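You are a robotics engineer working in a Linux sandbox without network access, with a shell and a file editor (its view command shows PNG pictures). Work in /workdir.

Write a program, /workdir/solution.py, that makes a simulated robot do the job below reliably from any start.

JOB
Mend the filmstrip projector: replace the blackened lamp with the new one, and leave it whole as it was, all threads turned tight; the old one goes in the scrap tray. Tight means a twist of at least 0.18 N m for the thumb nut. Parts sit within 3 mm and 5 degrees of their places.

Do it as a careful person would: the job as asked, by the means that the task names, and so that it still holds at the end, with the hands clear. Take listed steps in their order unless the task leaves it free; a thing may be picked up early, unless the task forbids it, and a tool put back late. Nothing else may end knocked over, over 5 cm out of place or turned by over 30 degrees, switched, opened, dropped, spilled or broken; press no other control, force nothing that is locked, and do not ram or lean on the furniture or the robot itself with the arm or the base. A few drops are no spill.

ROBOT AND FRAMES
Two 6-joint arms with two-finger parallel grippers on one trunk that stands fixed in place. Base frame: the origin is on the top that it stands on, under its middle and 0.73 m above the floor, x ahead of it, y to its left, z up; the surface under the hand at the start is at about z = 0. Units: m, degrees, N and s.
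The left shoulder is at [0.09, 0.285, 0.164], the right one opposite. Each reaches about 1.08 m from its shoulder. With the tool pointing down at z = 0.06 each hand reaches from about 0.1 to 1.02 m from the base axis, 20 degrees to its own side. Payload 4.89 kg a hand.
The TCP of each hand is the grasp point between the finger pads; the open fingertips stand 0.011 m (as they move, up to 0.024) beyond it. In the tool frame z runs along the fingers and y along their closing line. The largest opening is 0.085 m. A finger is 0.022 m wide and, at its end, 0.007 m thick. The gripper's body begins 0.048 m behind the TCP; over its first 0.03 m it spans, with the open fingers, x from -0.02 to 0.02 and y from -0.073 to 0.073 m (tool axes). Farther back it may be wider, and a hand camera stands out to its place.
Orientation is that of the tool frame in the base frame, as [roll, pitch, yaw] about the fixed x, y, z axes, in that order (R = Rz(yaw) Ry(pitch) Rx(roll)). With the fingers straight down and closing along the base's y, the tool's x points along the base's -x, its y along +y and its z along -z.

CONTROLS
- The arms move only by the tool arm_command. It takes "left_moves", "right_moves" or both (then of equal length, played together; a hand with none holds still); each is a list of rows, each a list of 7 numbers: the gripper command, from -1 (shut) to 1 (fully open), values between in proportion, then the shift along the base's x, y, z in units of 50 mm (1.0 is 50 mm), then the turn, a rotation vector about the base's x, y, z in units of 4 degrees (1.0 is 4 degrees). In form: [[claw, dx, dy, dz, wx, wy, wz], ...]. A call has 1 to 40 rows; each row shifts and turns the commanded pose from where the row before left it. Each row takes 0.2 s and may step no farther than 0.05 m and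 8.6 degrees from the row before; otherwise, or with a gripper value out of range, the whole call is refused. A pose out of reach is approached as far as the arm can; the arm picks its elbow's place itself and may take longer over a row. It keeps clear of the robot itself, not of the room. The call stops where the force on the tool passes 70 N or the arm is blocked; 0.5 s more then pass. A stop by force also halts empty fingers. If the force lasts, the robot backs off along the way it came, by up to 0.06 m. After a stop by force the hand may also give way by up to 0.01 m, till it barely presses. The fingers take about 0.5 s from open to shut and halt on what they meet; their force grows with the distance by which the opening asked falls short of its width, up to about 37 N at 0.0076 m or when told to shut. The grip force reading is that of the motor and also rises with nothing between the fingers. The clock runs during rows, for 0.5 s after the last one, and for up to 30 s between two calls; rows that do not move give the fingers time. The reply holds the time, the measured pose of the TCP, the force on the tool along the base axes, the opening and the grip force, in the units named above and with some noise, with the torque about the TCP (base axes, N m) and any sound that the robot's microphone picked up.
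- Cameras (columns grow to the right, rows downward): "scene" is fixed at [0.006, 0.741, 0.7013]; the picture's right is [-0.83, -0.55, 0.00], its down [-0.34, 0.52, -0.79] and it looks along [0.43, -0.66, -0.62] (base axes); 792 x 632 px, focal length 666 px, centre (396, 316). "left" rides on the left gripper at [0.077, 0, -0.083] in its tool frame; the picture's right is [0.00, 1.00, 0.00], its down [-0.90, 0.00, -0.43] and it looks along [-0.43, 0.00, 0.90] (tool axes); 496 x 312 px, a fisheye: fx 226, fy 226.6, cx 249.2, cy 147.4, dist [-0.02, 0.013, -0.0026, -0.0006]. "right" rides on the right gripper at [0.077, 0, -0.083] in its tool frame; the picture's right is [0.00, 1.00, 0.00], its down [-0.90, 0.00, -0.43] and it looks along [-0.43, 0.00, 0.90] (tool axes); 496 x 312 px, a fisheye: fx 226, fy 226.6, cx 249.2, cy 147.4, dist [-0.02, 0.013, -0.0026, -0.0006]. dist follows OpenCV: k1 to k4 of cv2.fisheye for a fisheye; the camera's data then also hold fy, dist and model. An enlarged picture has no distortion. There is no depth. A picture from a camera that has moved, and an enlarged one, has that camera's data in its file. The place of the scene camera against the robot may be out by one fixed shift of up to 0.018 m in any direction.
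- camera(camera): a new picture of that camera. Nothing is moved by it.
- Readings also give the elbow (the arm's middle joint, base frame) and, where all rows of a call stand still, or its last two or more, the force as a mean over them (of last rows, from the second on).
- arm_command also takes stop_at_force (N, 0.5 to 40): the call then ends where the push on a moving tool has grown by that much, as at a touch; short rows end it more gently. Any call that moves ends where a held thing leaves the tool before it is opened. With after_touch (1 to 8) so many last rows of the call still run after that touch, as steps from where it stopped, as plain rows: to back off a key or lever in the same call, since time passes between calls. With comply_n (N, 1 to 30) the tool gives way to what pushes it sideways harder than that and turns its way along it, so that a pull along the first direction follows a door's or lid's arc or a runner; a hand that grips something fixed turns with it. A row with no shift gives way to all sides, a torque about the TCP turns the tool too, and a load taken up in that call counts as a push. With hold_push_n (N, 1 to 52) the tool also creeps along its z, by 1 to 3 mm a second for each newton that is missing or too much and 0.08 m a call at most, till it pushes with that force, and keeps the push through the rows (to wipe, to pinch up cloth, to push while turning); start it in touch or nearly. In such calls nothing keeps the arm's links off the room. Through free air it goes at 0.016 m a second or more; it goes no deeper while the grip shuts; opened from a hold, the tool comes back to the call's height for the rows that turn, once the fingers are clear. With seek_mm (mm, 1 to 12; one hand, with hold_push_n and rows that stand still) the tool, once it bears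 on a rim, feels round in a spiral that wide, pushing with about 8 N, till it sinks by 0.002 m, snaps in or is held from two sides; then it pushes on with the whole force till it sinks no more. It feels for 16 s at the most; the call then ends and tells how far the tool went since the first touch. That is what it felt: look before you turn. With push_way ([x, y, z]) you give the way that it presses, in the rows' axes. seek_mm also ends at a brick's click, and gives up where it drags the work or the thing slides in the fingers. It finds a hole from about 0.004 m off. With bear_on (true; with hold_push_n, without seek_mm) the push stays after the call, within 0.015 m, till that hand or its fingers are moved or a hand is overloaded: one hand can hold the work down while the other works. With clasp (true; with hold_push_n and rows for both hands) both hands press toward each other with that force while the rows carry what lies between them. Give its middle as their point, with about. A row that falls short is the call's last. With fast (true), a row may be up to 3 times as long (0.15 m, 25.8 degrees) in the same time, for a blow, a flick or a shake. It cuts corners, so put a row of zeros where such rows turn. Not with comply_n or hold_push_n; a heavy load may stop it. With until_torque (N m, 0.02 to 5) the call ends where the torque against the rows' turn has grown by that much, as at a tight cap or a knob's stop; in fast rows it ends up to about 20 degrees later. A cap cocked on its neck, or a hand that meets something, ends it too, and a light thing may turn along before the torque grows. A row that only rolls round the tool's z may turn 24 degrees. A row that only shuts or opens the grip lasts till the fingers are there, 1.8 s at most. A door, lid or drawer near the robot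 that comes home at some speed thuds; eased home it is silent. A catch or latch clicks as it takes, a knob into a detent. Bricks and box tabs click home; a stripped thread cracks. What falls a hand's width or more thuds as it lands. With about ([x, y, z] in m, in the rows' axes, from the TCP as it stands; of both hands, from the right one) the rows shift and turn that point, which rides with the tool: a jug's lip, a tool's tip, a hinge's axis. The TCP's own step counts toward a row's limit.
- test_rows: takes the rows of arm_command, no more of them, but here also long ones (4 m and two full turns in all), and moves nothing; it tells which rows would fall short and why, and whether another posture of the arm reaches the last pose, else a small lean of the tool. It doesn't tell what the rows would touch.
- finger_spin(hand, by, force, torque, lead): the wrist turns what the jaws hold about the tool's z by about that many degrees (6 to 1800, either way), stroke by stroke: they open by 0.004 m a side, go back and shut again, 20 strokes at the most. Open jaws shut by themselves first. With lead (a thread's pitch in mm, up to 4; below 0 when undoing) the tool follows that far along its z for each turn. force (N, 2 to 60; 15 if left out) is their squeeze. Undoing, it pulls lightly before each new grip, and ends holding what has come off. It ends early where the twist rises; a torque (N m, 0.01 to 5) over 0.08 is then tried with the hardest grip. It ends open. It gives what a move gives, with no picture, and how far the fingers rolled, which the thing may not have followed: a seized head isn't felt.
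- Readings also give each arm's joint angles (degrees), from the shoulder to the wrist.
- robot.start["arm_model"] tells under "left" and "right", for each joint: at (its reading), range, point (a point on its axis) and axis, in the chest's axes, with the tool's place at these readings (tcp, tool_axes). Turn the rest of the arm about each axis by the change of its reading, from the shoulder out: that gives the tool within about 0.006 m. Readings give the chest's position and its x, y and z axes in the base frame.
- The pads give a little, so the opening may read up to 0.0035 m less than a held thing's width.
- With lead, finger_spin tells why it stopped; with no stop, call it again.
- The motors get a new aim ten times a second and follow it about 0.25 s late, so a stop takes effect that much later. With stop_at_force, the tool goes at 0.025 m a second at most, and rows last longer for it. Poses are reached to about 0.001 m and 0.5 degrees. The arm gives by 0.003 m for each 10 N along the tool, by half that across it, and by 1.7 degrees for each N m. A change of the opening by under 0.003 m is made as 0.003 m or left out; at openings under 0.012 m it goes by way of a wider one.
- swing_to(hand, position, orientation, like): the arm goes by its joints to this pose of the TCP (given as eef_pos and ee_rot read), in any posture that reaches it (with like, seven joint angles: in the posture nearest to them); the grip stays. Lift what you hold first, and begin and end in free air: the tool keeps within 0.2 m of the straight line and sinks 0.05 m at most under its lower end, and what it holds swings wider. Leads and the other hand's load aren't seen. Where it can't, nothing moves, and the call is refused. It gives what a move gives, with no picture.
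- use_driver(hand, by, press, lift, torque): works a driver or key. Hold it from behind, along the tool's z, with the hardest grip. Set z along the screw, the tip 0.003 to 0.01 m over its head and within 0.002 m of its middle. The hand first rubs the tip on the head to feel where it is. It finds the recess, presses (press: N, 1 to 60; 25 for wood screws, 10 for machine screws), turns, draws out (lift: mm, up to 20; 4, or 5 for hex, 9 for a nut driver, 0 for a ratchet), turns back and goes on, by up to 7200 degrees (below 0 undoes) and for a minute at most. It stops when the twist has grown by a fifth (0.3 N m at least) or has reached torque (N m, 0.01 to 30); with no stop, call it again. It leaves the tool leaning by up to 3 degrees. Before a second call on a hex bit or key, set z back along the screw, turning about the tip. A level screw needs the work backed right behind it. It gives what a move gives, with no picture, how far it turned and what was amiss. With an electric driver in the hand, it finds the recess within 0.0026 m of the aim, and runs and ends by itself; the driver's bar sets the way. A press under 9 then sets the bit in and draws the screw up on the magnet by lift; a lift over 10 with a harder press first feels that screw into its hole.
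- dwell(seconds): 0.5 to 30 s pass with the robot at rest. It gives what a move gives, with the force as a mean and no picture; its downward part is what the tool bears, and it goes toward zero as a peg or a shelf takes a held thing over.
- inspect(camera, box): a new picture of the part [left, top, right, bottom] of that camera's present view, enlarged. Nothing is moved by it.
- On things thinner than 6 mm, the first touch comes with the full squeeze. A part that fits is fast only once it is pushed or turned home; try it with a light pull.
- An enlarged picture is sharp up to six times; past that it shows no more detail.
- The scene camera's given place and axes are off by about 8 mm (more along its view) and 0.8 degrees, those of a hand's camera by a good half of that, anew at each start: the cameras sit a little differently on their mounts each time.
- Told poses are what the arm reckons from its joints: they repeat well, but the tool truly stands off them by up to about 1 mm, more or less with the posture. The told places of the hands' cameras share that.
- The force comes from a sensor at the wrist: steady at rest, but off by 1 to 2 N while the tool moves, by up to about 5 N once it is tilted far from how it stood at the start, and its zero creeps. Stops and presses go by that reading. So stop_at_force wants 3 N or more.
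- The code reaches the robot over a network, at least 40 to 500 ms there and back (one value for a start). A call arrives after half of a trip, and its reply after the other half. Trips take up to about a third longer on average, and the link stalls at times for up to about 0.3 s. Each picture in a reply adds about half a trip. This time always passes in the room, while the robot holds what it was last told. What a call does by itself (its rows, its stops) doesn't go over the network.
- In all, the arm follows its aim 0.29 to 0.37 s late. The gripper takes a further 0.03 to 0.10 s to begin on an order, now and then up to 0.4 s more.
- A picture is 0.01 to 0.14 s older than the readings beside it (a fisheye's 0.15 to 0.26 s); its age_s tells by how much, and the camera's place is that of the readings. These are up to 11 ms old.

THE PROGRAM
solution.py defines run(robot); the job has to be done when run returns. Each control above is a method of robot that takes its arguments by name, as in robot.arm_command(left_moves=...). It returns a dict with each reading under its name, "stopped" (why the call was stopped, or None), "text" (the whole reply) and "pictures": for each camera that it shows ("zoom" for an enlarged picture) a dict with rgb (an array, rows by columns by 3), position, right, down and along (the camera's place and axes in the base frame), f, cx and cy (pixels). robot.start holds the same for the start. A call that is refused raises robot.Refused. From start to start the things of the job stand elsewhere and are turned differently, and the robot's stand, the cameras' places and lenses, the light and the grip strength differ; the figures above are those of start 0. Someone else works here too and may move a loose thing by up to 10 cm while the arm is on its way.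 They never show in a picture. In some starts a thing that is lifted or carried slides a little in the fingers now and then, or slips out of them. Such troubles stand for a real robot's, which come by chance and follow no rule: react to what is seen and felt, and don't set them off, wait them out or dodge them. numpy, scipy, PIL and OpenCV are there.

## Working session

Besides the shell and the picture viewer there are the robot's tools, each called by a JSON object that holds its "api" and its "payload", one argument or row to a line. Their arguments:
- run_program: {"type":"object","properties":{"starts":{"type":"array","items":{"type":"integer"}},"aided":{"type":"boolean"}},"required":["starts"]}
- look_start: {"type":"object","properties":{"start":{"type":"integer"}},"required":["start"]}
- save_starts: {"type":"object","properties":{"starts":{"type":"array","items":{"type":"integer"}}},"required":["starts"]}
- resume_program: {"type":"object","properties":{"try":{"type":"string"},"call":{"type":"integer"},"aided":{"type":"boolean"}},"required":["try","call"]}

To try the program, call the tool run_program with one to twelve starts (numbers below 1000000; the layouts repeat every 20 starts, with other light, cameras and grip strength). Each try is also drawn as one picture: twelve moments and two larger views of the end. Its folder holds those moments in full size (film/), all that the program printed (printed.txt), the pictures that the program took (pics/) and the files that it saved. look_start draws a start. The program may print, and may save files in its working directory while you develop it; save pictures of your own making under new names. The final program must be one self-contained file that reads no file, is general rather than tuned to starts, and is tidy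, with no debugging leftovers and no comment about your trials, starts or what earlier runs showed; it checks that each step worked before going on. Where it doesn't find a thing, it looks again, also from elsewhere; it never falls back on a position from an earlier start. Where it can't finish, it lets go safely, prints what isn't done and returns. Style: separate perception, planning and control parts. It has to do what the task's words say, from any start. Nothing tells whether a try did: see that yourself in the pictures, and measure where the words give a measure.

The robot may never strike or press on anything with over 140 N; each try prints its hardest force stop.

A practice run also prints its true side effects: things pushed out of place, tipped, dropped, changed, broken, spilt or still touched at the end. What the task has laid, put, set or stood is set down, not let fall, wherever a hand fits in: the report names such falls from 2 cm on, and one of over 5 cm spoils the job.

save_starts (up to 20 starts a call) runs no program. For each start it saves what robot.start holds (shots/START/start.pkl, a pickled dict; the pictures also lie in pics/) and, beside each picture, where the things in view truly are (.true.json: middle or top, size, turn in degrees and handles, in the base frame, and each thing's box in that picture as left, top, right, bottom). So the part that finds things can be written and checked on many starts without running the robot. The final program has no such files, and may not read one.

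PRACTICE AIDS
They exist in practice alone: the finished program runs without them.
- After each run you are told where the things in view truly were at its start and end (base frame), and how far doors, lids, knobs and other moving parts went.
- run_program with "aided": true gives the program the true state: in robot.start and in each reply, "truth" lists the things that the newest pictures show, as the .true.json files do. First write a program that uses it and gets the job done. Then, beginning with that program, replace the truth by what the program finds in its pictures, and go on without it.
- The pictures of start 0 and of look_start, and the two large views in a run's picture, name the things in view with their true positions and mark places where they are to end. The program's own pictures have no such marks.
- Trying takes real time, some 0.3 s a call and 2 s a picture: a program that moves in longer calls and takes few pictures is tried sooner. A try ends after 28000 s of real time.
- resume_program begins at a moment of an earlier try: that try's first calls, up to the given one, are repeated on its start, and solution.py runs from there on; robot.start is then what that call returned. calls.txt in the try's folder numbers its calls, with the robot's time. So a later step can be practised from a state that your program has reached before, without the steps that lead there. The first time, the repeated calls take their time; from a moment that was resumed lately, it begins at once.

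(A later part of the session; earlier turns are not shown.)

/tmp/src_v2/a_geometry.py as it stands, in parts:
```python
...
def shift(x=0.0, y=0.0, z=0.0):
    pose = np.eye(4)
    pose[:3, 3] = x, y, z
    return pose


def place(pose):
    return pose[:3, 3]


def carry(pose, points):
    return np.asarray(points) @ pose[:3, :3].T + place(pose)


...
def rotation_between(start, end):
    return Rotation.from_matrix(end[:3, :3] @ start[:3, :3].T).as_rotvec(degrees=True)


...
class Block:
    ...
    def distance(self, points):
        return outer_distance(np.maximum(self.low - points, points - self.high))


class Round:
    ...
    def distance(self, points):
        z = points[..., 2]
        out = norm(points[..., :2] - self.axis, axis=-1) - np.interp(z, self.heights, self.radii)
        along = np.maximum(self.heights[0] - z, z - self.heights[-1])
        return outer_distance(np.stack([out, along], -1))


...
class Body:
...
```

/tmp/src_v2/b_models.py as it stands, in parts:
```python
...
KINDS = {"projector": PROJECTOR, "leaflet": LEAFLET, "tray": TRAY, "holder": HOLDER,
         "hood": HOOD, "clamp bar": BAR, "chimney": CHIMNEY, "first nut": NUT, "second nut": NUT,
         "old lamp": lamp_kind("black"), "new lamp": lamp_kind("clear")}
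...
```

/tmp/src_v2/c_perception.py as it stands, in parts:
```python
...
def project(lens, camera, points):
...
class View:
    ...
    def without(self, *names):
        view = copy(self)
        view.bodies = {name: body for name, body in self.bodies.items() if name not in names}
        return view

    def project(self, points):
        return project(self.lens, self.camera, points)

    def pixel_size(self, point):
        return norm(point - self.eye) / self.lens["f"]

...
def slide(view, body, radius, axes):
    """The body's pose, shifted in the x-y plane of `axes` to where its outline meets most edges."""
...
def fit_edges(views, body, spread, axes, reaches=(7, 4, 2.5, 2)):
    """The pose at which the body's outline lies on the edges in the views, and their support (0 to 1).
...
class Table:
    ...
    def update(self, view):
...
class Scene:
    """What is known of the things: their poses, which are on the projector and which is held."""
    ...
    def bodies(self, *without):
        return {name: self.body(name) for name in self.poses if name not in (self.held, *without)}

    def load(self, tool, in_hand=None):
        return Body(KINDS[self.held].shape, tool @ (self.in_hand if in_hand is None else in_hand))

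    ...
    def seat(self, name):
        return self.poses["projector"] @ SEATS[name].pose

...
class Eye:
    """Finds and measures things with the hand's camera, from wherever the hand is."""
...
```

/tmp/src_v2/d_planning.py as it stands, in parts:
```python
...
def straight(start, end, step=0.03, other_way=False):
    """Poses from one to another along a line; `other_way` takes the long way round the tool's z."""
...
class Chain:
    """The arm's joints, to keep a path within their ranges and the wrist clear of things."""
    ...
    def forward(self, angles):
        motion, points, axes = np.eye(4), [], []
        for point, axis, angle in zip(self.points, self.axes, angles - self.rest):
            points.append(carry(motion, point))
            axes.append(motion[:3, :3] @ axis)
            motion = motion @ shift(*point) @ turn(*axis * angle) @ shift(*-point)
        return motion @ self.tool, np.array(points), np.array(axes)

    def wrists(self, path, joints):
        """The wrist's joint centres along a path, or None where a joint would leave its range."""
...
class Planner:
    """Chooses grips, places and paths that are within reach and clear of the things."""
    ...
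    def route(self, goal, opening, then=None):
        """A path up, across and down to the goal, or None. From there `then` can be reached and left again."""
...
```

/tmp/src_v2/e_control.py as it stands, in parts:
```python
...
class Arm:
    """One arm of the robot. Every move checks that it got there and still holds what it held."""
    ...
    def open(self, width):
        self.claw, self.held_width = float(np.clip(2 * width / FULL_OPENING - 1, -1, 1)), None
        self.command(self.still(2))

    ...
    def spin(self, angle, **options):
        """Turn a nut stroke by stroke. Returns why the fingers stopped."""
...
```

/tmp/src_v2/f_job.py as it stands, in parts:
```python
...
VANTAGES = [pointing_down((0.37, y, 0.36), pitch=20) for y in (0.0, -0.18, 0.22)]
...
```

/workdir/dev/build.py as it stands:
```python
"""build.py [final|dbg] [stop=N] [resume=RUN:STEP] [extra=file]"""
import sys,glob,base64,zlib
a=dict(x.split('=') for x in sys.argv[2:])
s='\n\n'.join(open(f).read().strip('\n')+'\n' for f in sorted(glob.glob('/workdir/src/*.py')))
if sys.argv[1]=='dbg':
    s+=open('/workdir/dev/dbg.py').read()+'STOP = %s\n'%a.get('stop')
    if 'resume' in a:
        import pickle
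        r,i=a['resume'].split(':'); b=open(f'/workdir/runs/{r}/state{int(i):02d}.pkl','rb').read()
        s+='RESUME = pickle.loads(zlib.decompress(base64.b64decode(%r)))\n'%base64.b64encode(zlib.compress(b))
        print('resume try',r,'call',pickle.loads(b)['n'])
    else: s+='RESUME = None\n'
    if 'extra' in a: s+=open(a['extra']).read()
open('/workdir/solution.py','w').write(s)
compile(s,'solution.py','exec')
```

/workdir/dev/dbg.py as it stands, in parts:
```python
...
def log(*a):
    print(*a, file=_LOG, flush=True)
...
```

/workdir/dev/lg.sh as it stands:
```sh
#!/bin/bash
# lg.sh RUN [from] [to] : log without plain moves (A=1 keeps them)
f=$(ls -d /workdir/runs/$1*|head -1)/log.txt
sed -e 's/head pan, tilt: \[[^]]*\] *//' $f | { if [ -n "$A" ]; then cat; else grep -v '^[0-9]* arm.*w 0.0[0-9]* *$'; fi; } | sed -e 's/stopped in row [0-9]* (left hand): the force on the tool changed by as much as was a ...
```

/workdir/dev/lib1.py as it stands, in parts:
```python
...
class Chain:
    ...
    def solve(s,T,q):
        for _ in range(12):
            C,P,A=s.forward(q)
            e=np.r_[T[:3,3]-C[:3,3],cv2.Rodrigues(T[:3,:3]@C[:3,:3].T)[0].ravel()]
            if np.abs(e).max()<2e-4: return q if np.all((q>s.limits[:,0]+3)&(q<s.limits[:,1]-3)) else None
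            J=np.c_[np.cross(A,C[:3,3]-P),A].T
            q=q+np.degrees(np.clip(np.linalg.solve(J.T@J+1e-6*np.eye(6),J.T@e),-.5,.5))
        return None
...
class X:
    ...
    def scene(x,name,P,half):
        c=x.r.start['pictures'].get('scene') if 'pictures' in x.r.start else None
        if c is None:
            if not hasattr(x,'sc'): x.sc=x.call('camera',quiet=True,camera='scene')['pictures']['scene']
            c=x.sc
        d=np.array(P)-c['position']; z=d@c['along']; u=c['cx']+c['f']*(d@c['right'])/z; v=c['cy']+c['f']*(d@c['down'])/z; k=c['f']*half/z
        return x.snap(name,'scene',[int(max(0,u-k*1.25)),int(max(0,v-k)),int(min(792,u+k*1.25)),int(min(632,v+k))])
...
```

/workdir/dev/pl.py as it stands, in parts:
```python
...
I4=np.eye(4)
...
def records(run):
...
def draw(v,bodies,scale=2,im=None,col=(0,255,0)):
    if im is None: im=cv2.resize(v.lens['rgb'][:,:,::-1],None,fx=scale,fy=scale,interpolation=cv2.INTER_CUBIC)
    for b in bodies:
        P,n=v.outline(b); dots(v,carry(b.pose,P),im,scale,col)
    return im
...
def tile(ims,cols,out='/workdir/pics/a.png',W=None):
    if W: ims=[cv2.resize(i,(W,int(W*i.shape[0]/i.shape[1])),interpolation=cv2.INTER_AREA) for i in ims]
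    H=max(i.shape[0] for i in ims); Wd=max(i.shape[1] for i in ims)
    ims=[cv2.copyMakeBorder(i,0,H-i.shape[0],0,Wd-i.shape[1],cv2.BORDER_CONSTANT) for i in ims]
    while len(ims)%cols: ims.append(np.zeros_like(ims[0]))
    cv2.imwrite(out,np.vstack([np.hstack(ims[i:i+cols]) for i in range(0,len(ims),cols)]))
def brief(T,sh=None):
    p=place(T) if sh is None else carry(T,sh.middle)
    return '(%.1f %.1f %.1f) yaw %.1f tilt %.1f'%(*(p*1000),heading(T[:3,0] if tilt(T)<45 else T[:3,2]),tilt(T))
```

```bash
cd /workdir; sed -e 's/head pan, tilt: \[[^]]*\] *//' -e "s/'force': 30, 'lead': np.float64([-0-9.]*)//" runs/026_start5/log.txt | cut -c1-230
```

```text
N [(-90.0, [0.33, 0.065, 0.075]), (-90.0, [0.288, 0.12, 0.141])]
1 fin 177.9 l [0.2881, 0.1199, 0.1613] [179.9, 0.2, -161.5] F [0.2, -0.1, 0.2] w 0.041 {'by': -200, } fingers rolled: -200.0 strokes: 4
N [(-90.0, [0.33, 0.065, 0.075]), (111.0, [0.288, 0.12, 0.141])]
2 fin 195.2 l [0.2874, 0.1197, 0.1608] [180.0, -0.3, 58.5] F [-0.2, 0.3, 0.2] w 0.041 {'by': 360, , 'torque': 0.09} fingers rolled: 149.0 strokes: 3 stopped: the twist at the wrist rose to the torque asked for
N 0.09 [(-90.0, [0.33, 0.065, 0.075]), (-89.0, [0.288, 0.12, 0.141])]
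3 fin 208.2 l [0.2873, 0.1198, 0.1609] [-179.8, -0.3, 54.7] F [0.4, 0.2, 0.2] w 0.041 {'by': 360, , 'torque': 0.14} fingers rolled: 0.0 strokes: 2 stopped: the twist at the wrist rose to the torque asked for
N 0.14 [(-90.0, [0.33, 0.065, 0.075]), (-89.0, [0.287, 0.12, 0.141])]
4 fin 221.2 l [0.2874, 0.12, 0.1609] [-179.8, -0.4, 42.5] F [0.6, 0.2, 0.8] w 0.0406 {'by': 360, , 'torque': 0.18} fingers rolled: 0.0 strokes: 2 stopped: the twist at the wrist rose to the torque asked for
N 0.18 [(-90.0, [0.329, 0.065, 0.075]), (-93.0, [0.287, 0.12, 0.141])]
5 fin 233.8 l [0.2874, 0.1201, 0.161] [-179.8, -0.4, 39.4] F [0.0, 0.4, -0.4] w 0.0394 {'by': 360, , 'torque': 0.22} fingers rolled: 0.0 strokes: 2 stopped: the twist at the wrist rose to the torque asked for
N 0.22 [(-90.0, [0.329, 0.065, 0.075]), (-96.0, [0.287, 0.12, 0.141])]
6 fin 246.2 l [0.2874, 0.1202, 0.161] [-179.8, -0.4, 35.1] F [0.7, 0.3, 0.2] w 0.0394 {'by': 360, , 'torque': 0.27} fingers rolled: 0.0 strokes: 2 stopped: the twist at the wrist rose to the torque asked for
N 0.27 [(-90.0, [0.329, 0.065, 0.075]), (-101.0, [0.287, 0.12, 0.141])]
7 fin 258.8 l [0.2871, 0.1205, 0.1612] [-179.8, -0.4, 30.9] F [0.4, 0.5, 0.2] w 0.0394 {'by': 360, , 'torque': 0.27} fingers rolled: 0.0 strokes: 2 stopped: the twist at the wrist rose to the torque asked for
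N 0.27 [(-90.0, [0.329, 0.065, 0.075]), (-104.0, [0.287, 0.12, 0.141])]
8 fin 271.2 l [0.2872, 0.1206, 0.1613] [-179.9, -0.4, 27.4] F [0.5, 0.7, 0.4] w 0.0398 {'by': 360, , 'torque': 0.33} fingers rolled: 0.0 strokes: 2 stopped: the twist at the wrist rose to the torque asked for
N 0.33 [(-90.0, [0.329, 0.065, 0.075]), (-105.0, [0.287, 0.12, 0.141])]
9 fin 290.5 l [0.2856, 0.1193, 0.1617] [179.9, 0.1, -132.5] F [1.0, -0.1, 0.2] w 0.0394 {'by': -200, } fingers rolled: -200.0 strokes: 3
N [(-90.0, [0.329, 0.066, 0.075]), (91.0, [0.287, 0.12, 0.141])]
10 fin 307.3 l [0.2864, 0.1204, 0.1613] [179.9, -0.1, 86.8] F [0.2, 0.6, 0.0] w 0.0394 {'by': 360, , 'torque': 0.27} fingers rolled: 176.0 strokes: 3 stopped: the twist at the wrist rose to the torque asked for
N 0.27 [(-90.0, [0.329, 0.066, 0.075]), (-107.0, [0.286, 0.12, 0.141])]
11 fin 319.5 l [0.2862, 0.1205, 0.1615] [-179.9, -0.1, 85.8] F [-0.2, 0.0, 0.1] w 0.0398 {'by': 360, , 'torque': 0.27} fingers rolled: 0.0 strokes: 2 stopped: the twist at the wrist rose to the torque asked for
N 0.27 [(-90.0, [0.329, 0.066, 0.075]), (-107.0, [0.286, 0.12, 0.141])]
12 fin 332.3 l [0.286, 0.1205, 0.1616] [-179.8, -0.1, 83.7] F [0.3, -0.1, -0.6] w 0.0398 {'by': 360, , 'torque': 0.33} fingers rolled: 0.0 strokes: 2 stopped: the twist at the wrist rose to the torque asked for
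N 0.33 [(-90.0, [0.328, 0.066, 0.075]), (-107.0, [0.286, 0.121, 0.141])]
13 fin 364.7 l [0.2859, 0.12, 0.1608] [-179.7, 0.0, 84.9] F [0.6, 0.2, -0.1] w 0.0406 {'by': 360, , 'torque': 0.4} fingers rolled: 360.0 strokes: 4
N 0.4 [(-90.0, [0.328, 0.066, 0.075]), (-110.0, [0.286, 0.121, 0.141])]
```

```bash
cd /workdir
for s in 0 1 4 9 11 12 13; do echo -n "$s: "; grep "measure .* nut" runs/021_start$s/log.txt | tail -2 | sed 's/.*true yaw//' | tr '\n' ' '; echo; done
cat > dev/x1.py <<'E'

def run(robot):
    arm = Arm(robot, 'left')
    def nuts():
        t = robot.camera(camera='left')['truth']
        return [(x.get('yaw'), x['centre']) for x in t if 'centre' in x and ('nut' in x['name'] or 'filmstrip' in x['name'])][:2]
    log('N', nuts())
    for tq in (0.18, 0.22, 0.27, 0.27, 0.27, 0.33, 0.33, 0.40):
        arm.spin(360, torque=tq); log('N', tq, nuts())
E
python dev/build.py dbg extra=dev/x1.py
```

```text
0:  -122.0 tilt 0 0.1s  -108.0 tilt 0 0.1s 
1:  -74.0 tilt 0 0.1s  48.0 tilt 0 0.1s 
4:  177.0 tilt 0 0.1s  -38.0 tilt 0 0.1s 
9:  -78.0 tilt 0 0.1s  76.0 tilt 0 0.1s 
11:  -123.0 tilt 0 0.1s  -116.0 tilt 0 0.1s 
12:  101.0 tilt 0 0.1s  -126.0 tilt 0 0.1s 
13:  55.0 tilt 0 0.1s  -126.0 tilt 0 0.1s 
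```

{"api": "resume_program", "payload": {
  "try": "021_start0",
  "call": 468,
  "aided": true
}}

```text
start 0: the program ran to its end; ended at 1350 s after 17 calls; force stops 0; side effects: none; picture: runs/027_start0/film.png
truly, at the start (base frame, m): filmstrip projector middle [0.33, 0.065, 0.075], turned -90.0 degrees; lamp hood middle [0.33, 0.12, 0.082], turned -90.0 degrees; new lamp middle [0.183, -0.203, 0.013], turned 166.0 degrees; thumb nut middle [0.288, 0.12, 0.141], turned -90.0 degrees; thumb nut middle [0.372, 0.12, 0.141], turned -90.0 degrees; scrap tray top [0.42, -0.152, 0.004], turned -117.0 degrees; projector leaflet middle [0.556, 0.167, 0.133], turned -94.0 degrees; scrap tray middle [0.42, -0.152, 0.011], turned -117.0 degrees; lamp holder middle [0.268, -0.16, 0.011], turned -83.0 degrees
truly, at the end (base frame, m): filmstrip projector middle [0.328, 0.066, 0.075], turned -90.0 degrees; lamp hood middle [0.328, 0.121, 0.082], turned -90.0 degrees; thumb nut middle [0.286, 0.121, 0.141], turned 170.0 degrees; thumb nut middle [0.375, 0.207, 0.007], turned 176.0 degrees; blackened lamp middle [0.423, -0.154, 0.035], turned -90.0 degrees; scrap tray top [0.42, -0.152, 0.004], turned -117.0 degrees; projector leaflet middle [0.556, 0.167, 0.133], turned -94.0 degrees; lamp holder middle [0.268, -0.16, 0.011], turned -83.0 degrees; scrap tray middle [0.42, -0.152, 0.011], turned -117.0 degrees
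```

```bash
cd /workdir; sed -e 's/head pan, tilt: \[[^]]*\] *//' -e "s/'force': 30, 'lead': np.float64([-0-9.]*)//" runs/027_start0/log.txt | cut -c1-230
```

```text
N [(-90.0, [0.329, 0.065, 0.075]), (-122.0, [0.287, 0.12, 0.141])]
1 fin 1199.5 l [0.2872, 0.1205, 0.1577] [-180.0, -0.4, 160.3] F [-0.6, 0.5, 0.4] w 0.0388 {'by': 360, , 'torque': 0.18} fingers rolled: 0.0 strokes: 2 stopped: the twist at the wrist rose to the torque asked for
N 0.18 [(-90.0, [0.329, 0.066, 0.075]), (-124.0, [0.287, 0.12, 0.141])]
2 fin 1211.8 l [0.2872, 0.1205, 0.1578] [-180.0, -0.4, 160.9] F [-0.7, 0.5, 0.5] w 0.0388 {'by': 360, , 'torque': 0.22} fingers rolled: 0.0 strokes: 2 stopped: the twist at the wrist rose to the torque asked for
N 0.22 [(-90.0, [0.329, 0.066, 0.075]), (-124.0, [0.287, 0.12, 0.141])]
3 fin 1225.0 l [0.2873, 0.1204, 0.1577] [-180.0, -0.4, 157.7] F [-0.3, 0.5, -0.3] w 0.0392 {'by': 360, , 'torque': 0.27} fingers rolled: 0.0 strokes: 2 stopped: the twist at the wrist rose to the torque asked for
N 0.27 [(-90.0, [0.329, 0.066, 0.075]), (-124.0, [0.287, 0.121, 0.141])]
4 fin 1238.0 l [0.2874, 0.1204, 0.1577] [180.0, -0.4, 157.0] F [0.3, 0.5, 1.1] w 0.0392 {'by': 360, , 'torque': 0.27} fingers rolled: 0.0 strokes: 2 stopped: the twist at the wrist rose to the torque asked for
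N 0.27 [(-90.0, [0.329, 0.066, 0.075]), (-124.0, [0.286, 0.121, 0.141])]
5 fin 1250.8 l [0.2875, 0.1203, 0.1576] [180.0, -0.4, 155.7] F [0.2, 1.0, 0.1] w 0.0392 {'by': 360, , 'torque': 0.27} fingers rolled: 0.0 strokes: 2 stopped: the twist at the wrist rose to the torque asked for
N 0.27 [(-90.0, [0.329, 0.066, 0.075]), (-125.0, [0.286, 0.121, 0.141])]
6 fin 1290.3 l [0.2865, 0.1208, 0.1573] [-179.8, -0.1, 66.2] F [0.0, 0.3, -0.1] w 0.0392 {'by': 360, , 'torque': 0.33} fingers rolled: 245.0 strokes: 6 stopped: the twist at the wrist rose to the torque asked for
N 0.33 [(-90.0, [0.329, 0.066, 0.075]), (175.0, [0.286, 0.121, 0.141])]
7 fin 1322.6 l [0.2865, 0.1207, 0.1573] [179.9, -0.4, -175.9] F [0.3, 0.7, 0.1] w 0.0392 {'by': 360, , 'torque': 0.33} fingers rolled: 57.0 strokes: 4 stopped: the twist at the wrist rose to the torque asked for
N 0.33 [(-90.0, [0.328, 0.066, 0.075]), (173.0, [0.286, 0.121, 0.141])]
8 fin 1349.1 l [0.2869, 0.1205, 0.1573] [-179.9, -0.4, 151.4] F [0.3, 0.7, -0.2] w 0.0392 {'by': 360, , 'torque': 0.4} fingers rolled: 191.0 strokes: 4 stopped: the twist at the wrist rose to the torque asked for
N 0.4 [(-90.0, [0.328, 0.066, 0.075]), (170.0, [0.286, 0.121, 0.141])]
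```

```bash
cd /workdir && for s in 0 1 4 9 11 12 13; do echo "-- $s"; awk '/== 15 /,/== 17 /' runs/021_start$s/log.txt | grep -E "load .* nut|measure .* nut| fin " | sed -E -e 's/.*(load|measure) [0-9]+ (first|second) nut.*true yaw ([-0-9.]*) .*/\1:\3/' -e 's/.* fin .*fingers rolled: ([0-9.]*).*/ROLL \1/' | tr '\n' ' '; echo; done
```

```text
-- 0
measure:-106.0 load:-106.0 load:-105.0 load:-106.0 ROLL 1080.0 measure:-105.0 ROLL 900.0 measure:75.0 ROLL 181.0 measure:-122.0 measure:176.0 load:176.0 load:-94.0 load:-94.0 ROLL 1080.0 measure:-102.0 ROLL 900.0 measure:76.0 ROLL 129.0 measure:-108.0 
-- 1
measure:-61.0 load:-61.0 load:-61.0 load:-61.0 ROLL 1080.0 measure:-60.0 ROLL 900.0 measure:120.0 ROLL 181.0 measure:-74.0 measure:-24.0 load:-24.0 load:65.0 load:65.0 ROLL 1080.0 measure:69.0 ROLL 900.0 measure:-107.0 ROLL 201.0 measure:48.0 
-- 4
measure:-168.0 load:-168.0 load:-167.0 load:-167.0 ROLL 1080.0 measure:-164.0 ROLL 900.0 measure:16.0 ROLL 185.0 measure:177.0 measure:-14.0 measure:-19.0 load:-19.0 load:-18.0 load:-18.0 ROLL 1080.0 measure:-14.0 ROLL 900.0 measure:166.0 ROLL 199.0 measure:-38.0 
-- 9
measure:-58.0 load:-58.0 load:-59.0 load:-59.0 ROLL 1080.0 measure:-56.0 ROLL 900.0 measure:126.0 ROLL 204.0 measure:-78.0 measure:-2.0 load:-2.0 load:87.0 load:88.0 ROLL 1080.0 measure:84.0 ROLL 900.0 measure:-98.0 ROLL 194.0 measure:76.0 
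-- 11
measure:-103.0 load:-104.0 load:-104.0 load:-104.0 ROLL 1080.0 measure:-105.0 ROLL 900.0 measure:75.0 ROLL 181.0 measure:-123.0 measure:176.0 load:176.0 load:-94.0 load:-94.0 ROLL 1080.0 measure:-96.0 measure:-96.0 ROLL 1080.0 measure:-99.0 measure:-99.0 ROLL 9.0 measure:-116.0 
-- 12
measure:121.0 load:121.0 load:122.0 load:121.0 ROLL 1080.0 measure:122.0 ROLL 900.0 measure:-58.0 ROLL 202.0 measure:101.0 measure:168.0 load:167.0 load:-102.0 load:-102.0 ROLL 1080.0 measure:-104.0 ROLL 900.0 measure:75.0 ROLL 181.0 measure:-126.0 
-- 13
measure:73.0 load:74.0 load:74.0 load:75.0 ROLL 1080.0 measure:75.0 ROLL 900.0 measure:-105.0 ROLL 182.0 measure:55.0 measure:163.0 load:163.0 load:-106.0 load:-107.0 ROLL 1080.0 measure:-105.0 ROLL 900.0 measure:75.0 ROLL 182.0 measure:-126.0 
```

```bash
cd /workdir
A=1 W=170 dev/lg.sh 021_start8 | awk '/== 4 /,0' | head -24; echo; A=1 W=170 dev/lg.sh 021_start10 | awk '/== 11 /,0' | head -14; echo;  A=1 W=170 dev/lg.sh 021_start7 | awk '/== 4 /,0' | head -16
```

```text
== 4 stand the new lamp up after call 44 cpu 7
46 arm 57.1 l [0.3178,-0.153,0.1328] [-179.9,0.0,-179.9] F [0.5,-0.6,0.2] w 0.0851 
   measure 47 holder True sup 0.82 (280.4 -185.0 -0.3) yaw -0.7 tilt 0.0 moved [-0.6  0.3 -0.2] ERR [-0.6 -1.  -0.3] -91.0 tilt 0 0.1s
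   make_out 48 new lamp True [(85,0.73),(85,0.72),(2,0.12)] ('(335.1 -177.0 21.6) yaw 127.6 tilt 84.6','ERR [-0.7 -0.5  2.5] -144.0 tilt 90') 0.2s
50 arm 61.6 l [0.3171,-0.1529,0.1348] [179.7,-0.1,-90.3] F [0.6,0.2,-0.2] w 0.0851 
   measure 51 holder True sup 0.75 (280.5 -184.6 -0.4) yaw -0.7 tilt 0.0 moved [ 0.   0.4 -0.1] ERR [-0.5 -0.6 -0.4] -91.0 tilt 0 0.1s
   make_out 52 new lamp True [(88,0.66),(89,0.65),(2,0.09)] ('(335.4 -177.7 21.6) yaw 126.2 tilt 88.1','ERR [ 0.1 -0.6  0.6] -144.0 tilt 90') 0.2s
54 arm 64.1 l [0.3171,-0.1529,0.1347] [179.7,-0.1,-90.3] F [0.5,0.0,-0.2] w 0.0388 
55 arm 68.9 l [0.3109,-0.1441,0.1345] [-179.8,0.0,126.3] F [0.6,-0.2,0.3] w 0.0388 
57 arm 70.5 l [0.3113,-0.1445,0.0928] [179.7,-0.1,126.4] F [-0.1,-0.1,0.5] w 0.0388 
   measure 58 new lamp True sup 0.62 (335.5 -177.9 21.6) yaw 125.5 tilt 88.1 moved [ 0.1 -0.2  0. ] ERR [ 0.5 -0.6  0.6] -144.0 tilt 90 0.3s
59 arm 72.3 l [0.3116,-0.1448,0.0734] [-179.8,0.1,125.4] F [0.5,0.2,0.7] w 0.0388 
60 arm 74.7 l [0.3118,-0.1452,0.0383] [-179.8,0.1,125.4] F [0.2,-0.7,1.0] w 0.0388 f6
61 arm 76.0 l [0.3117,-0.1452,0.0385] [179.7,-0.1,125.4] F [0.1,-0.8,0.9] w 0.0239 
62 arm 77.9 l [0.3113,-0.1448,0.0682] [179.7,-0.1,125.4] F [0.3,-0.6,-0.4] w 0.0239 
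   load 63 new lamp True sup 0.61 moved [ 0.  -0.3  0.2] [-0.  -0.8 -0.5] ERR [ 0.2 -0.8  0.1] -144.0 tilt 90 0.1s
66 arm 83.0 l [0.3589,-0.1058,0.0679] [-179.5,1.2,-99.8] F [-0.3,0.3,-0.4] w 0.0239 
68 arm 84.4 l [0.3583,-0.1052,0.0539] [179.8,1.0,-99.4] F [0.1,-0.8,-0.3] w 0.0239 
   load 69 new lamp True sup 0.67 moved [ 0.4 -0.1 -0.4] [-0.   0.5 -0.2] ERR [-0.1 -0.4  0.9] -13.0 tilt 91 0.1s
70 arm 85.9 l [0.3584,-0.1056,0.0376] [-179.9,1.4,-99.9] F [0.6,-0.3,0.3] w 0.0239 
71 arm 87.4 l [0.3576,-0.1047,0.0288] [-179.9,1.4,-99.9] F [0.9,-0.9,0.9] w 0.0239 f4 TOUCH
72 arm 88.7 l [0.3577,-0.1047,0.0287] [179.7,1.7,-99.9] F [0.2,0.1,0.2] w 0.0395 
73 arm 91.0 l [0.3585,-0.1067,0.0839] [179.7,1.6,-99.9] F [0.2,-0.6,0.1] w 0.0395 
75 arm 96.1 l [0.3593,-0.0962,0.3003] [180.0,-15.0,-179.8] F [-0.6,-0.4,0.9] w 0.0395 

== 11 fit the new lamp after call 222 cpu 18
223 test the arm would meet the other arm
224 test the arm would meet the other arm
225 test the arm would meet the other arm
226 test the arm would meet the other arm
227 test the arm would meet the other arm
228 test the arm would meet the other arm
229 test the arm would meet the other arm
230 test the arm would meet the other arm
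231 test the arm would meet the other arm
232 test the arm would meet the other arm
233 test the arm would meet the other arm
234 test the arm would meet the other arm
235 test the arm would meet the other arm

== 4 stand the new lamp up after call 44 cpu 7
46 arm 65.7 l [0.37,-0.2117,0.1232] [179.8,0.0,-179.7] F [-0.2,0.4,0.1] w 0.0853 
   measure 47 tray True sup 0.44 (440.7 -200.9 -0.3) yaw 65.3 tilt 0.0 moved [ 0.7  1.1 -0.3] ERR [ 2.7  1.1 -1.3] -115.0 tilt 0 0.1s
   measure 48 holder True sup 0.85 (276.0 -194.4 -0.5) yaw 70.6 tilt 0.0 moved [-2.1  0.3 -0.4] ERR [-1.  -0.4 -0.5] -110.0 tilt 0 0.0s
   make_out 49 new lamp True [(84,0.71),(84,0.71)] ('(386.0 -187.4 10.6) yaw -126.8 tilt 83.7','ERR [-1.5 -0.   2. ] 145.0 tilt 90') 0.1s
51 arm 71.1 l [0.3677,-0.2119,0.1238] [-180.0,0.1,-90.2] F [0.2,-0.3,0.2] w 0.0853 
   measure 52 tray True sup 0.67 (438.1 -200.4 0.0) yaw 65.1 tilt 0.0 moved [-2.7  0.5  0.3] ERR [ 0.1  1.6 -1. ] -115.0 tilt 0 0.0s
   measure 53 holder True sup 0.58 (275.9 -194.6 -0.8) yaw 70.7 tilt 0.1 moved [-0.1 -0.2 -0.3] ERR [-1.1 -0.6 -0.8] -110.0 tilt 0 0.1s
   make_out 54 new lamp True [(90,0.61),(90,0.65)] ('(386.2 -186.5 12.0) yaw -124.9 tilt 89.9','ERR [-0.6  0.1  0.1] 145.0 tilt 90') 0.1s
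!! FAIL Failure no grip on the new lamp is free and within reach ['stand_lamp','take','reach_for','g','grip']
55 arm 73.8 l [0.3677,-0.2119,0.1238] [-180.0,0.1,-90.2] F [0.0,-0.4,0.8] w 0.0853 
57 arm 79.7 l [0.37,0.0007,0.3601] [-179.6,-19.9,179.9] F [-0.7,-1.0,0.0] w 0.0853 
!! FAIL Failure no grip on the new lamp is free and within reach ['stand_lamp','take','reach_for','g','grip']
59 arm 81.4 l [0.3701,0.0007,0.3601] [-179.6,-19.9,179.9] F [-0.9,-1.1,-0.1] w 0.0853 
61 arm 83.5 l [0.3701,0.0006,0.3601] [179.9,-20.2,-179.9] F [-0.7,-1.1,0.1] w 0.0853 
!! FAIL Failure no grip on the new lamp is free and within reach ['stand_lamp','take','reach_for','g','grip']
```

```bash
cd /workdir && A=1 W=170 dev/lg.sh 021_start8 | awk '/== 4 /,0' | sed -n 25,50p; cat /tmp/t.py | head -40; python - <<'E'
import pickle,numpy as np
np.set_printoptions(precision=3,suppress=True)
s=pickle.load(open('/workdir/shots/0/start.pkl','rb'))
for h in ('left','right'):
    m=s['arm_model'][h]
    for k in m: print(h,k,np.array(m[k]).tolist())
E
```

```text
   find new lamp True [(77,90,0.72),(77,0,0.08)] ('(364.6 -65.0 13.4) yaw -99.6 tilt 90.0','ERR [ 0.4 -0.5  1.4] -10.0 tilt 90') 0.4s
79 arm 99.7 l [0.3593,-0.0956,0.1233] [-179.8,-0.1,-179.8] F [0.6,-0.1,0.2] w 0.0395 
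   make_out 80 new lamp True [(90,0.73),(90,0.73)] ('(363.8 -65.2 14.4) yaw -99.5 tilt 89.9','ERR [-0.3 -0.7  2.4] -10.0 tilt 90') 0.1s
82 arm 103.9 l [0.3584,-0.0956,0.124] [179.9,-0.1,-90.4] F [0.4,-0.2,-0.3] w 0.0395 
   make_out 83 new lamp True [(90,0.66),(90,0.69)] ('(364.8 -65.2 12.7) yaw -100.0 tilt 89.6','ERR [ 0.4 -0.8  0.9] -10.0 tilt 90') 0.1s
85 arm 105.6 l [0.3584,-0.0956,0.124] [179.9,-0.1,-90.4] F [0.6,-0.4,0.0] w 0.0395 
86 arm 111.9 l [0.3482,-0.1583,0.1239] [179.6,-50.0,80.3] F [1.3,-2.4,1.5] w 0.0395 
88 arm 113.7 l [0.3483,-0.1581,0.0633] [-180.0,-49.8,80.0] F [0.7,-2.5,1.7] w 0.0395 
   measure 89 new lamp False sup 0.03 (371.5 -58.4 12.7) yaw -101.0 tilt 89.6 moved [6.8 6.8 0. ] ERR [-45.3  44.2  -0.1] -11.0 tilt 90 0.3s
!! FAIL Lost the new lamp could not be seen in place ['stand_lamp','take','reach_for','locate']
90 arm 115.3 l [0.3483,-0.158,0.0634] [-180.0,-49.8,80.0] F [0.9,-2.3,1.6] w 0.0517 
!! FAIL Failure no way leads there ['recover','withdraw','go','g','first_route']
91 arm 116.7 l [0.3482,-0.158,0.0633] [-180.0,-49.8,80.0] F [0.7,-2.2,1.6] w 0.0635 
!! FAIL Failure no way leads there ['recover','withdraw','go','g','first_route']
92 arm 118.0 l [0.3482,-0.158,0.0633] [-180.0,-49.8,80.0] F [0.9,-2.5,1.7] w 0.0756 
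!! FAIL Failure no way leads there ['recover','withdraw','go','g','first_route']
93 arm 119.3 l [0.3482,-0.158,0.0633] [-180.0,-49.8,80.0] F [0.7,-2.2,1.6] w 0.0851 
!! FAIL Failure no way leads there ['recover','withdraw','go','g','first_route']
94 arm 120.5 l [0.3482,-0.158,0.0633] [-180.0,-49.8,80.0] F [0.8,-2.0,1.4] w 0.0851 
95 arm 121.5 l [0.3482,-0.1581,0.0633] [-180.0,-49.8,80.0] F [0.9,-2.2,1.2] w 0.0851 
!! FAIL Failure no way leads there ['withdraw','go','g','first_route']
exec(open('dev/pl.py').read())
for name in ('first nut','clamp bar','chimney','new lamp','hood'):
    k=KINDS[name]
    for rest in k.rests:
        T=shift(0.3,0,0)@k.resting(rest); out={}
        for g in grips(k,T):
            if lowest(g.tool,g.pinch.width)>0:
                r=next(rests_within_reach(k,g.in_hand,g.pinch.width),None)
                if r is not None:
                    lean=round(180-tilt(g.tool)); out.setdefault(int(norm(r)),set()).add((k.pinches.index(g.pinch),lean,round(1000*hand(g.tool,g.pinch.opening).gap(Body(k.shape,T)),1),round(1000*lowest(k.resting(r)@inv(g.in_hand),g.pinch.width),1)))
        m=min(out); print(name,rest,'->',m,sorted(out[m])[:6])
left at [-12.48, 10.2, 0.01, 80.43, 90.59, 90.01, -12.46]
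left range [[-170.0, 170.0], [-95.0, 112.0], [0.0, 0.0], [2.0, 164.0], [-66.0, 273.0], [-170.0, 170.0], [-175.0, 175.0]]
left point [[0.06, 0.42, 0.0], [0.0898, 0.2853, 0.0], [0.0898, 0.2853, 0.0], [0.135, 0.4294, 0.4183], [0.5177, 0.5141, 0.414], [0.5451, 0.3901, 0.414], [0.6427, 0.4117, 0.3139]]
left axis [[0.0, 0.0, -1.0], [-0.216, 0.9764, 0.0], [0.0, 0.0, 0.0], [-0.216, 0.9764, 0.0], [0.216, -0.9764, 0.0], [0.9764, 0.216, -0.0007], [0.0007, 0.0, 1.0]]
left slides [False, False, False, False, False, False, False]
left tcp [0.6426, 0.4117, 0.1719]
left tool_axes [[-1.0, -0.0003, 0.0007], [-0.0003, 1.0, 0.0], [-0.0007, 0.0, -1.0]]
right at [20.02, -2.77, 0.0, 87.1, 84.39, 90.0, 20.01]
right range [[-170.0, 170.0], [-95.0, 112.0], [0.0, 0.0], [2.0, 164.0], [-66.0, 273.0], [-170.0, 170.0], [-175.0, 175.0]]
right point [[0.06, -0.42, 0.0], [0.0128, -0.2903, 0.0], [0.0128, -0.2903, 0.0], [0.0383, -0.4205, 0.4245], [0.4048, -0.2869, 0.4632], [0.3613, -0.1676, 0.4632], [0.4554, -0.1333, 0.3633]]
right axis [[0.0, 0.0, 1.0], [-0.3424, 0.9396, 0.0], [0.0, 0.0, 0.0], [-0.3424, 0.9396, 0.0], [0.3424, -0.9396, 0.0], [-0.9396, -0.3424, -0.001], [0.0009, 0.0004, -1.0]]
right slides [False, False, False, False, False, False, False]
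right tcp [0.4555, -0.1332, 0.2213]
right tool_axes [[-1.0, -0.0001, -0.0009], [-0.0001, 1.0, 0.0004], [0.0009, 0.0004, -1.0]]
```

```bash
cd /workdir && cat > dev/fake.py <<'E'
exec(open('/workdir/dev/pl.py').read())
def euler(p,r):
    T=shift(*p); T[:3,:3]=Rotation.from_euler('xyz',r,degrees=True).as_matrix(); return T
class FakeArm:
    side='left'
    def __init__(s,start=0):
        st=pickle.load(open(f'/workdir/shots/{start}/start.pkl','rb'))
        s.robot=type('R',(),{'start':st}); s.chain=Chain(st,'left'); s.joints=list(st['left_joint angles']); s.pose=euler(st['left_eef_pos'],st['left_ee_rot']); s.opening=0.04; s.tests=0
    def follow(s,path):
        c=s.chain; a=np.array(s.joints)[c.used]
        for goal in path:
            for _ in range(20):
                tool,points,axes=c.forward(a)
                e=np.r_[place(goal)-place(tool),np.radians(rotation_between(tool,goal))]
                if abs(e).max()<1e-5: break
                J=np.c_[np.cross(axes,place(tool)-points),axes].T
                a=a+np.degrees(np.clip(np.linalg.solve(J.T@J+1e-6*np.eye(6),J.T@e),-.5,.5))
        j=np.zeros(7); j[c.used]=a; s.joints=list(j); s.pose=path[-1]
    def reaches(s,path): s.tests+=1; return True
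def state(run,i):
    st=pickle.load(open(glob.glob(f'/workdir/runs/{run}')[0]+'/state%02d.pkl'%i,'rb'))
    sc=Scene(); vars(sc).update(st['scene']); vars(sc.table).update(st['table']); return sc
E
cat > /tmp/t8.py <<'E'
exec(open('/workdir/dev/fake.py').read())
sc=state('021_start8',4); r=records('021_start8')[89]; sc.poses=dict(r['poses'])
for ow in (False,True):
    a=FakeArm(8); p=Planner(a,sc)
    a.follow(straight(a.pose,euler((0.3593,-0.0956,0.1233),(180,0,180)))); a.follow(straight(a.pose,euler((0.3593,-0.0956,0.1233),(180,0,-90))))
    a.follow(straight(a.pose,euler((0.3482,-0.1583,0.1239),[179.6,-50.0,80.3]),other_way=ow)); a.follow(straight(a.pose,euler([0.3483,-0.1581,0.0633],[-180.0,-49.8,80.0])))
    print(ow,np.round(a.joints,1))
    w=p.chain.wrists([a.pose],a.joints); print(None if w is None else (w[:,2].min(),{n:round(b.distance(w).min(),3) for n,b in sc.bodies().items()}))
    for o in (False,True):
        print(' coarse',o,p.chain.wrists(straight(a.pose,VANTAGES[0],0.1,o)[::-3][::-1],a.joints) is not None, 'fine',p.chain.wrists(straight(a.pose,VANTAGES[0],0.03,o),a.joints) is not None)
    print([p.route(v,0.05) is not None for v in VANTAGES])
E
python /tmp/t8.py
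```

```text
False [ 61.8  54.4   0.   54.   65.5 118.2 333. ]
None
 coarse False False fine False
 coarse True False fine False
[False, False, False]
True [ 61.8  54.4   0.   54.   65.5 118.2 -27. ]
(np.float64(0.1549549027543246), {'second nut': np.float64(0.344), 'old lamp': np.float64(0.382), 'hood': np.float64(0.335), 'chimney': np.float64(0.36), 'clamp bar': np.float64(0.36), 'first nut': np.float64(0.363), 'projector': np.float64(0.242), 'leaflet': np.float64(0.206), 'tray': np.float64(0.147), 'holder': np.float64(0.151), 'new lamp': np.float64(0.199)})
 coarse False True fine True
 coarse True False fine False
[False, False, False]
```

```bash
cd /workdir && python - <<'E'
import json,glob
for s in range(20):
    f=glob.glob(f'shots/{s}/pics/*scene*.true.json')[0]; t=json.load(open(f))
    t=t if isinstance(t,list) else list(t.values())[0]
    o=[]
    for n in ('new lamp','lamp holder','scrap tray'):
        x=[y for y in t if n in y['name'] and 'centre' in y]
        o.append((x[0]['centre'],x[0].get('yaw'),x[0].get('tilt')) if x else None)
    print(s,*o)
E
A=1 W=190 dev/lg.sh 021_start6 | awk '/== 4 /,0' | grep -v " arm " | head -40
```

```text
== 4 stand the new lamp up after call 44 cpu 7
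   measure 50 holder True sup 0.86 (286.7 -205.7 -0.4) yaw 79.2 tilt 0.0 moved [ 1.1 -0.9 -0.4] ERR [ 0.7  0.3 -0.4] -101.0 tilt 0 0.1s
   make_out 51 new lamp True [(99,0.63),(99,0.61),(4,0.1)] ('(250.9 -235.6 17.6) yaw 148.7 tilt 98.5','ERR [-0.3  0.3 -2. ] -124.0 tilt 99') 0.1s
   measure 57 holder True sup 0.54 (286.0 -205.7 -0.5) yaw 79.2 tilt 0.0 moved [-0.7  0.  -0.1] ERR [ 0.   0.3 -0.5] -101.0 tilt 0 0.1s
   make_out 58 new lamp True [(99,0.61),(99,0.64)] ('(251.6 -235.6 19.9) yaw 148.8 tilt 99.2','ERR [ 0.5  0.3 -0.1] -124.0 tilt 99') 0.1s
   measure 68 new lamp True sup 0.54 (251.9 -235.7 19.8) yaw 149.1 tilt 99.2 moved [ 0.2 -0.2 -0. ] ERR [ 0.6 -0.  -0.1] -124.0 tilt 99 0.3s
   load 73 new lamp True sup 0.61 moved [-0.9 -0.   0.3] [ 0.   1.9 -0.2] ERR [ 1.2 -0.3 -1.3] -123.0 tilt 99 0.1s
   slow set_down 1.9s
   load 115 new lamp True sup 0.62 moved [ 0.6 -0.1 -0.5] [ 0.   0.8 -0.1] ERR [ 0.  -0.2 -0.2] -121.0 tilt 91 0.1s
   find new lamp True [(123,90,0.63)] ('(241.7 -127.2 12.8) yaw 149.8 tilt 90.0','ERR [-0.1  0.5  0.8] -120.0 tilt 90') 0.2s
   make_out 126 new lamp True [(84,0.69),(85,0.68)] ('(241.0 -127.4 11.5) yaw 151.0 tilt 84.5','ERR [-1.  -0.4  2.5] -120.0 tilt 90') 0.1s
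   make_out 129 new lamp True [(87,0.65),(88,0.63),(1,0.08)] ('(242.1 -127.6 10.3) yaw 150.6 tilt 86.8','ERR [ 0.1 -0.4 -0. ] -120.0 tilt 90') 0.2s
   measure 137 new lamp False sup 0.25 (243.6 -128.7 10.3) yaw 149.9 tilt 86.8 moved [ 1.5 -1.1  0. ] ERR [ 1.8 -1.2 -0. ] -120.0 tilt 90 0.3s
!! FAIL Lost the new lamp could not be seen in place ['stand_lamp','take','reach_for','locate']
   find new lamp True [(145,90,0.64)] ('(241.9 -126.9 12.8) yaw 149.8 tilt 90.0','ERR [0.1 0.6 0.8] -120.0 tilt 90') 0.2s
   make_out 148 new lamp True [(85,0.68),(85,0.69)] ('(241.3 -127.1 11.7) yaw 151.0 tilt 84.7','ERR [-0.6 -0.1  2.6] -120.0 tilt 90') 0.1s
   make_out 151 new lamp True [(87,0.66),(88,0.66),(5,0.09)] ('(242.4 -127.3 10.2) yaw 150.4 tilt 87.2','ERR [ 0.5 -0.1 -0.3] -120.0 tilt 90') 0.2s
   measure 159 new lamp False sup 0.24 (244.3 -128.9 10.2) yaw 150.1 tilt 87.2 moved [ 1.9 -1.6  0. ] ERR [ 2.5 -1.5 -0.3] -120.0 tilt 90 0.3s
!! FAIL Lost the new lamp could not be seen in place ['stand_lamp','take','reach_for','locate']
   find new lamp True [(167,90,0.66)] ('(242.0 -127.1 12.6) yaw 149.7 tilt 90.0','ERR [0.3 0.5 0.6] -120.0 tilt 90') 0.2s
   make_out 170 new lamp True [(85,0.7),(85,0.69)] ('(241.3 -127.3 11.6) yaw 151.0 tilt 84.6','ERR [-0.7 -0.3  2.5] -120.0 tilt 90') 0.1s
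   make_out 173 new lamp True [(87,0.68),(87,0.67),(1,0.08)] ('(242.2 -127.5 10.8) yaw 150.6 tilt 86.7','ERR [ 0.3 -0.3  0.5] -120.0 tilt 90') 0.2s
   measure 181 new lamp False sup 0.27 (241.1 -128.1 10.8) yaw 149.1 tilt 86.7 moved [-1.1 -0.6  0. ] ERR [-0.4 -0.2  0.6] -120.0 tilt 90 0.3s
!! FAIL Lost the new lamp could not be seen in place ['stand_lamp','take','reach_for','locate']
   find new lamp True [(189,90,0.64)] ('(241.8 -127.1 13.3) yaw 149.7 tilt 90.0','ERR [-0.   0.5  1.4] -120.0 tilt 90') 0.2s
   make_out 192 new lamp True [(85,0.69),(85,0.71)] ('(241.3 -127.0 12.0) yaw 150.9 tilt 84.7','ERR [-0.7  0.   2.9] -120.0 tilt 90') 0.1s
   make_out 195 new lamp True [(87,0.6),(87,0.6),(1,0.08)] ('(242.5 -127.4 10.4) yaw 150.5 tilt 87.0','ERR [ 0.5 -0.2 -0. ] -120.0 tilt 90') 0.2s
   measure 203 new lamp False sup 0.27 (243.0 -128.5 10.4) yaw 149.9 tilt 87.0 moved [ 0.6 -1.   0.1] ERR [ 1.3 -0.9  0.1] -120.0 tilt 90 0.3s
!! FAIL Lost the new lamp could not be seen in place ['stand_lamp','take','reach_for','locate']
   find new lamp True [(211,90,0.65)] ('(241.8 -127.3 12.2) yaw 149.8 tilt 90.0','ERR [-0.   0.3  0.3] -120.0 tilt 90') 0.2s
   make_out 214 new lamp True [(85,0.69),(85,0.69)] ('(241.3 -127.2 11.9) yaw 150.9 tilt 84.6','ERR [-0.7 -0.2  2.8] -120.0 tilt 90') 0.1s
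   make_out 217 new lamp True [(87,0.61),(87,0.6),(1,0.09)] ('(242.3 -127.6 10.6) yaw 150.5 tilt 86.8','ERR [ 0.4 -0.4  0.3] -120.0 tilt 90') 0.2s
   measure 225 new lamp False sup 0.29 (240.9 -127.1 10.6) yaw 149.6 tilt 86.8 moved [-1.4  0.5  0. ] ERR [-0.8  0.5  0.3] -120.0 tilt 90 0.3s
!! FAIL Lost the new lamp could not be seen in place ['stand_lamp','take','reach_for','locate']Traceback (most recent call last):
  File "<stdin>", line 7, in <module>
TypeError: 'float' object is not iterable
```

```bash
cd /workdir && python - <<'E'
import json,glob
for s in range(20):
    f=glob.glob(f'shots/{s}/pics/*scene*.true.json')[0]; t=json.load(open(f))
    if s==0: print({k:type(v) for k,v in t.items()})
    t=[v for v in t.values() if isinstance(v,list) and v and isinstance(v[0],dict)][0]
    o=[]
    for n in ('new lamp','lamp holder','scrap tray'):
        x=[y for y in t if n in y['name'] and 'centre' in y]
        o.append((x[0]['centre'],x[0].get('yaw'),x[0].get('tilt')) if x else None)
    print(s,*o)
E
cat > /tmp/t6.py <<'E'
exec(open('/workdir/dev/pl.py').read())
ims=[]
for n in (126,129,137):
    v=load('021_start6',n).without('new lamp'); k=KINDS['new lamp']
    T=load('021_start6',126).scene.poses['new lamp']
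    T2,s=fit_edges([v],Body(k.shape,slide(v,Body(k.shape,T),0.008,I4)),Eye.FLAT,I4)
    print(n,brief(T2,k.shape),s)
    sc=3; raw=cv2.resize(v.lens['rgb'][:,:,::-1],None,fx=sc,fy=sc,interpolation=cv2.INTER_CUBIC)
    im=draw(v,[Body(k.shape,T2)],sc); m=carry(T2,k.shape.middle)
    for i in (raw,im):
        u=(v.project(m)*sc).astype(int); h=int(0.038/v.pixel_size(m)*sc); ims.append(cv2.resize(cv2.getRectSubPix(i,(2*h,2*h),tuple(map(float,u))),(450,450),interpolation=cv2.INTER_AREA))
tile(ims[::2]+ims[1::2],3)
E
python /tmp/t6.py
```

```text
{'time_s': <class 'float'>, 'things': <class 'list'>}
0 ([0.183, -0.203, 0.013], 166.0, 90) ([0.268, -0.16, 0.011], -83.0, 0) ([0.42, -0.152, 0.011], -117.0, 0)
1 ([0.325, -0.218, 0.023], 70.0, 90) None ([0.458, -0.215, 0.011], -72.0, 0)
2 ([0.292, -0.143, 0.023], 153.0, 90) ([0.294, -0.185, 0.011], -113.0, 0) ([0.44, -0.173, 0.011], -61.0, 0)
3 ([0.25, -0.127, 0.013], -33.0, 90) ([0.296, -0.216, 0.011], -87.0, 0) ([0.435, -0.162, 0.011], -91.0, 0)
4 ([0.236, -0.184, 0.015], -132.0, 98) ([0.302, -0.198, 0.011], -69.0, 0) ([0.418, -0.198, 0.011], -89.0, 0)
5 ([0.252, -0.188, 0.023], 113.0, 90) ([0.27, -0.161, 0.011], -93.0, 0) ([0.392, -0.207, 0.011], -101.0, 0)
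6 ([0.225, -0.22, 0.015], -124.0, 99) ([0.286, -0.206, 0.011], -101.0, 0) ([0.439, -0.163, 0.011], -77.0, 0)
7 ([0.369, -0.212, 0.012], 145.0, 90) None ([0.438, -0.202, 0.011], -115.0, 0)
8 ([0.317, -0.152, 0.022], -144.0, 90) None ([0.431, -0.226, 0.011], -90.0, 0)
9 ([0.321, -0.161, 0.023], -37.0, 90) ([0.292, -0.186, 0.011], -77.0, 0) ([0.453, -0.178, 0.011], -69.0, 0)
10 ([0.282, -0.241, 0.012], -92.0, 90) ([0.266, -0.171, 0.011], -63.0, 0) ([0.409, -0.19, 0.011], -97.0, 0)
11 ([0.329, -0.188, 0.022], 171.0, 90) None ([0.423, -0.194, 0.011], -75.0, 0)
12 ([0.279, -0.2, 0.023], 50.0, 90) None ([0.446, -0.197, 0.011], -107.0, 0)
13 ([0.286, -0.163, 0.017], 76.0, 71) None ([0.45, -0.205, 0.011], -118.0, 0)
14 ([0.285, -0.278, 0.013], 104.0, 90) ([0.296, -0.173, 0.011], -79.0, 0) ([0.452, -0.198, 0.011], -84.0, 0)
15 ([0.318, -0.164, 0.012], 78.0, 90) ([0.285, -0.213, 0.011], -98.0, 0) ([0.418, -0.205, 0.011], -85.0, 0)
16 ([0.307, -0.231, 0.023], -149.0, 90) ([0.281, -0.217, 0.011], -57.0, 0) ([0.425, -0.191, 0.011], -118.0, 0)
17 ([0.27, -0.204, 0.023], -55.0, 90) ([0.295, -0.18, 0.011], -119.0, 0) ([0.421, -0.207, 0.011], -84.0, 0)
18 ([0.299, -0.113, 0.013], 131.0, 90) ([0.281, -0.192, 0.011], -93.0, 0) ([0.449, -0.197, 0.011], -101.0, 0)
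19 ([0.294, -0.142, 0.023], -71.0, 90) ([0.3, -0.182, 0.011], -114.0, 0) ([0.435, -0.16, 0.011], -77.0, 0)
126 (214.8 -112.5 12.9) yaw 149.2 tilt 90.0 0.6140923508737841
129 (215.4 -112.9 12.9) yaw 149.6 tilt 90.0 0.6528713405576181
137 (215.1 -112.1 12.9) yaw 150.0 tilt 90.0 0.39589776817092676
```

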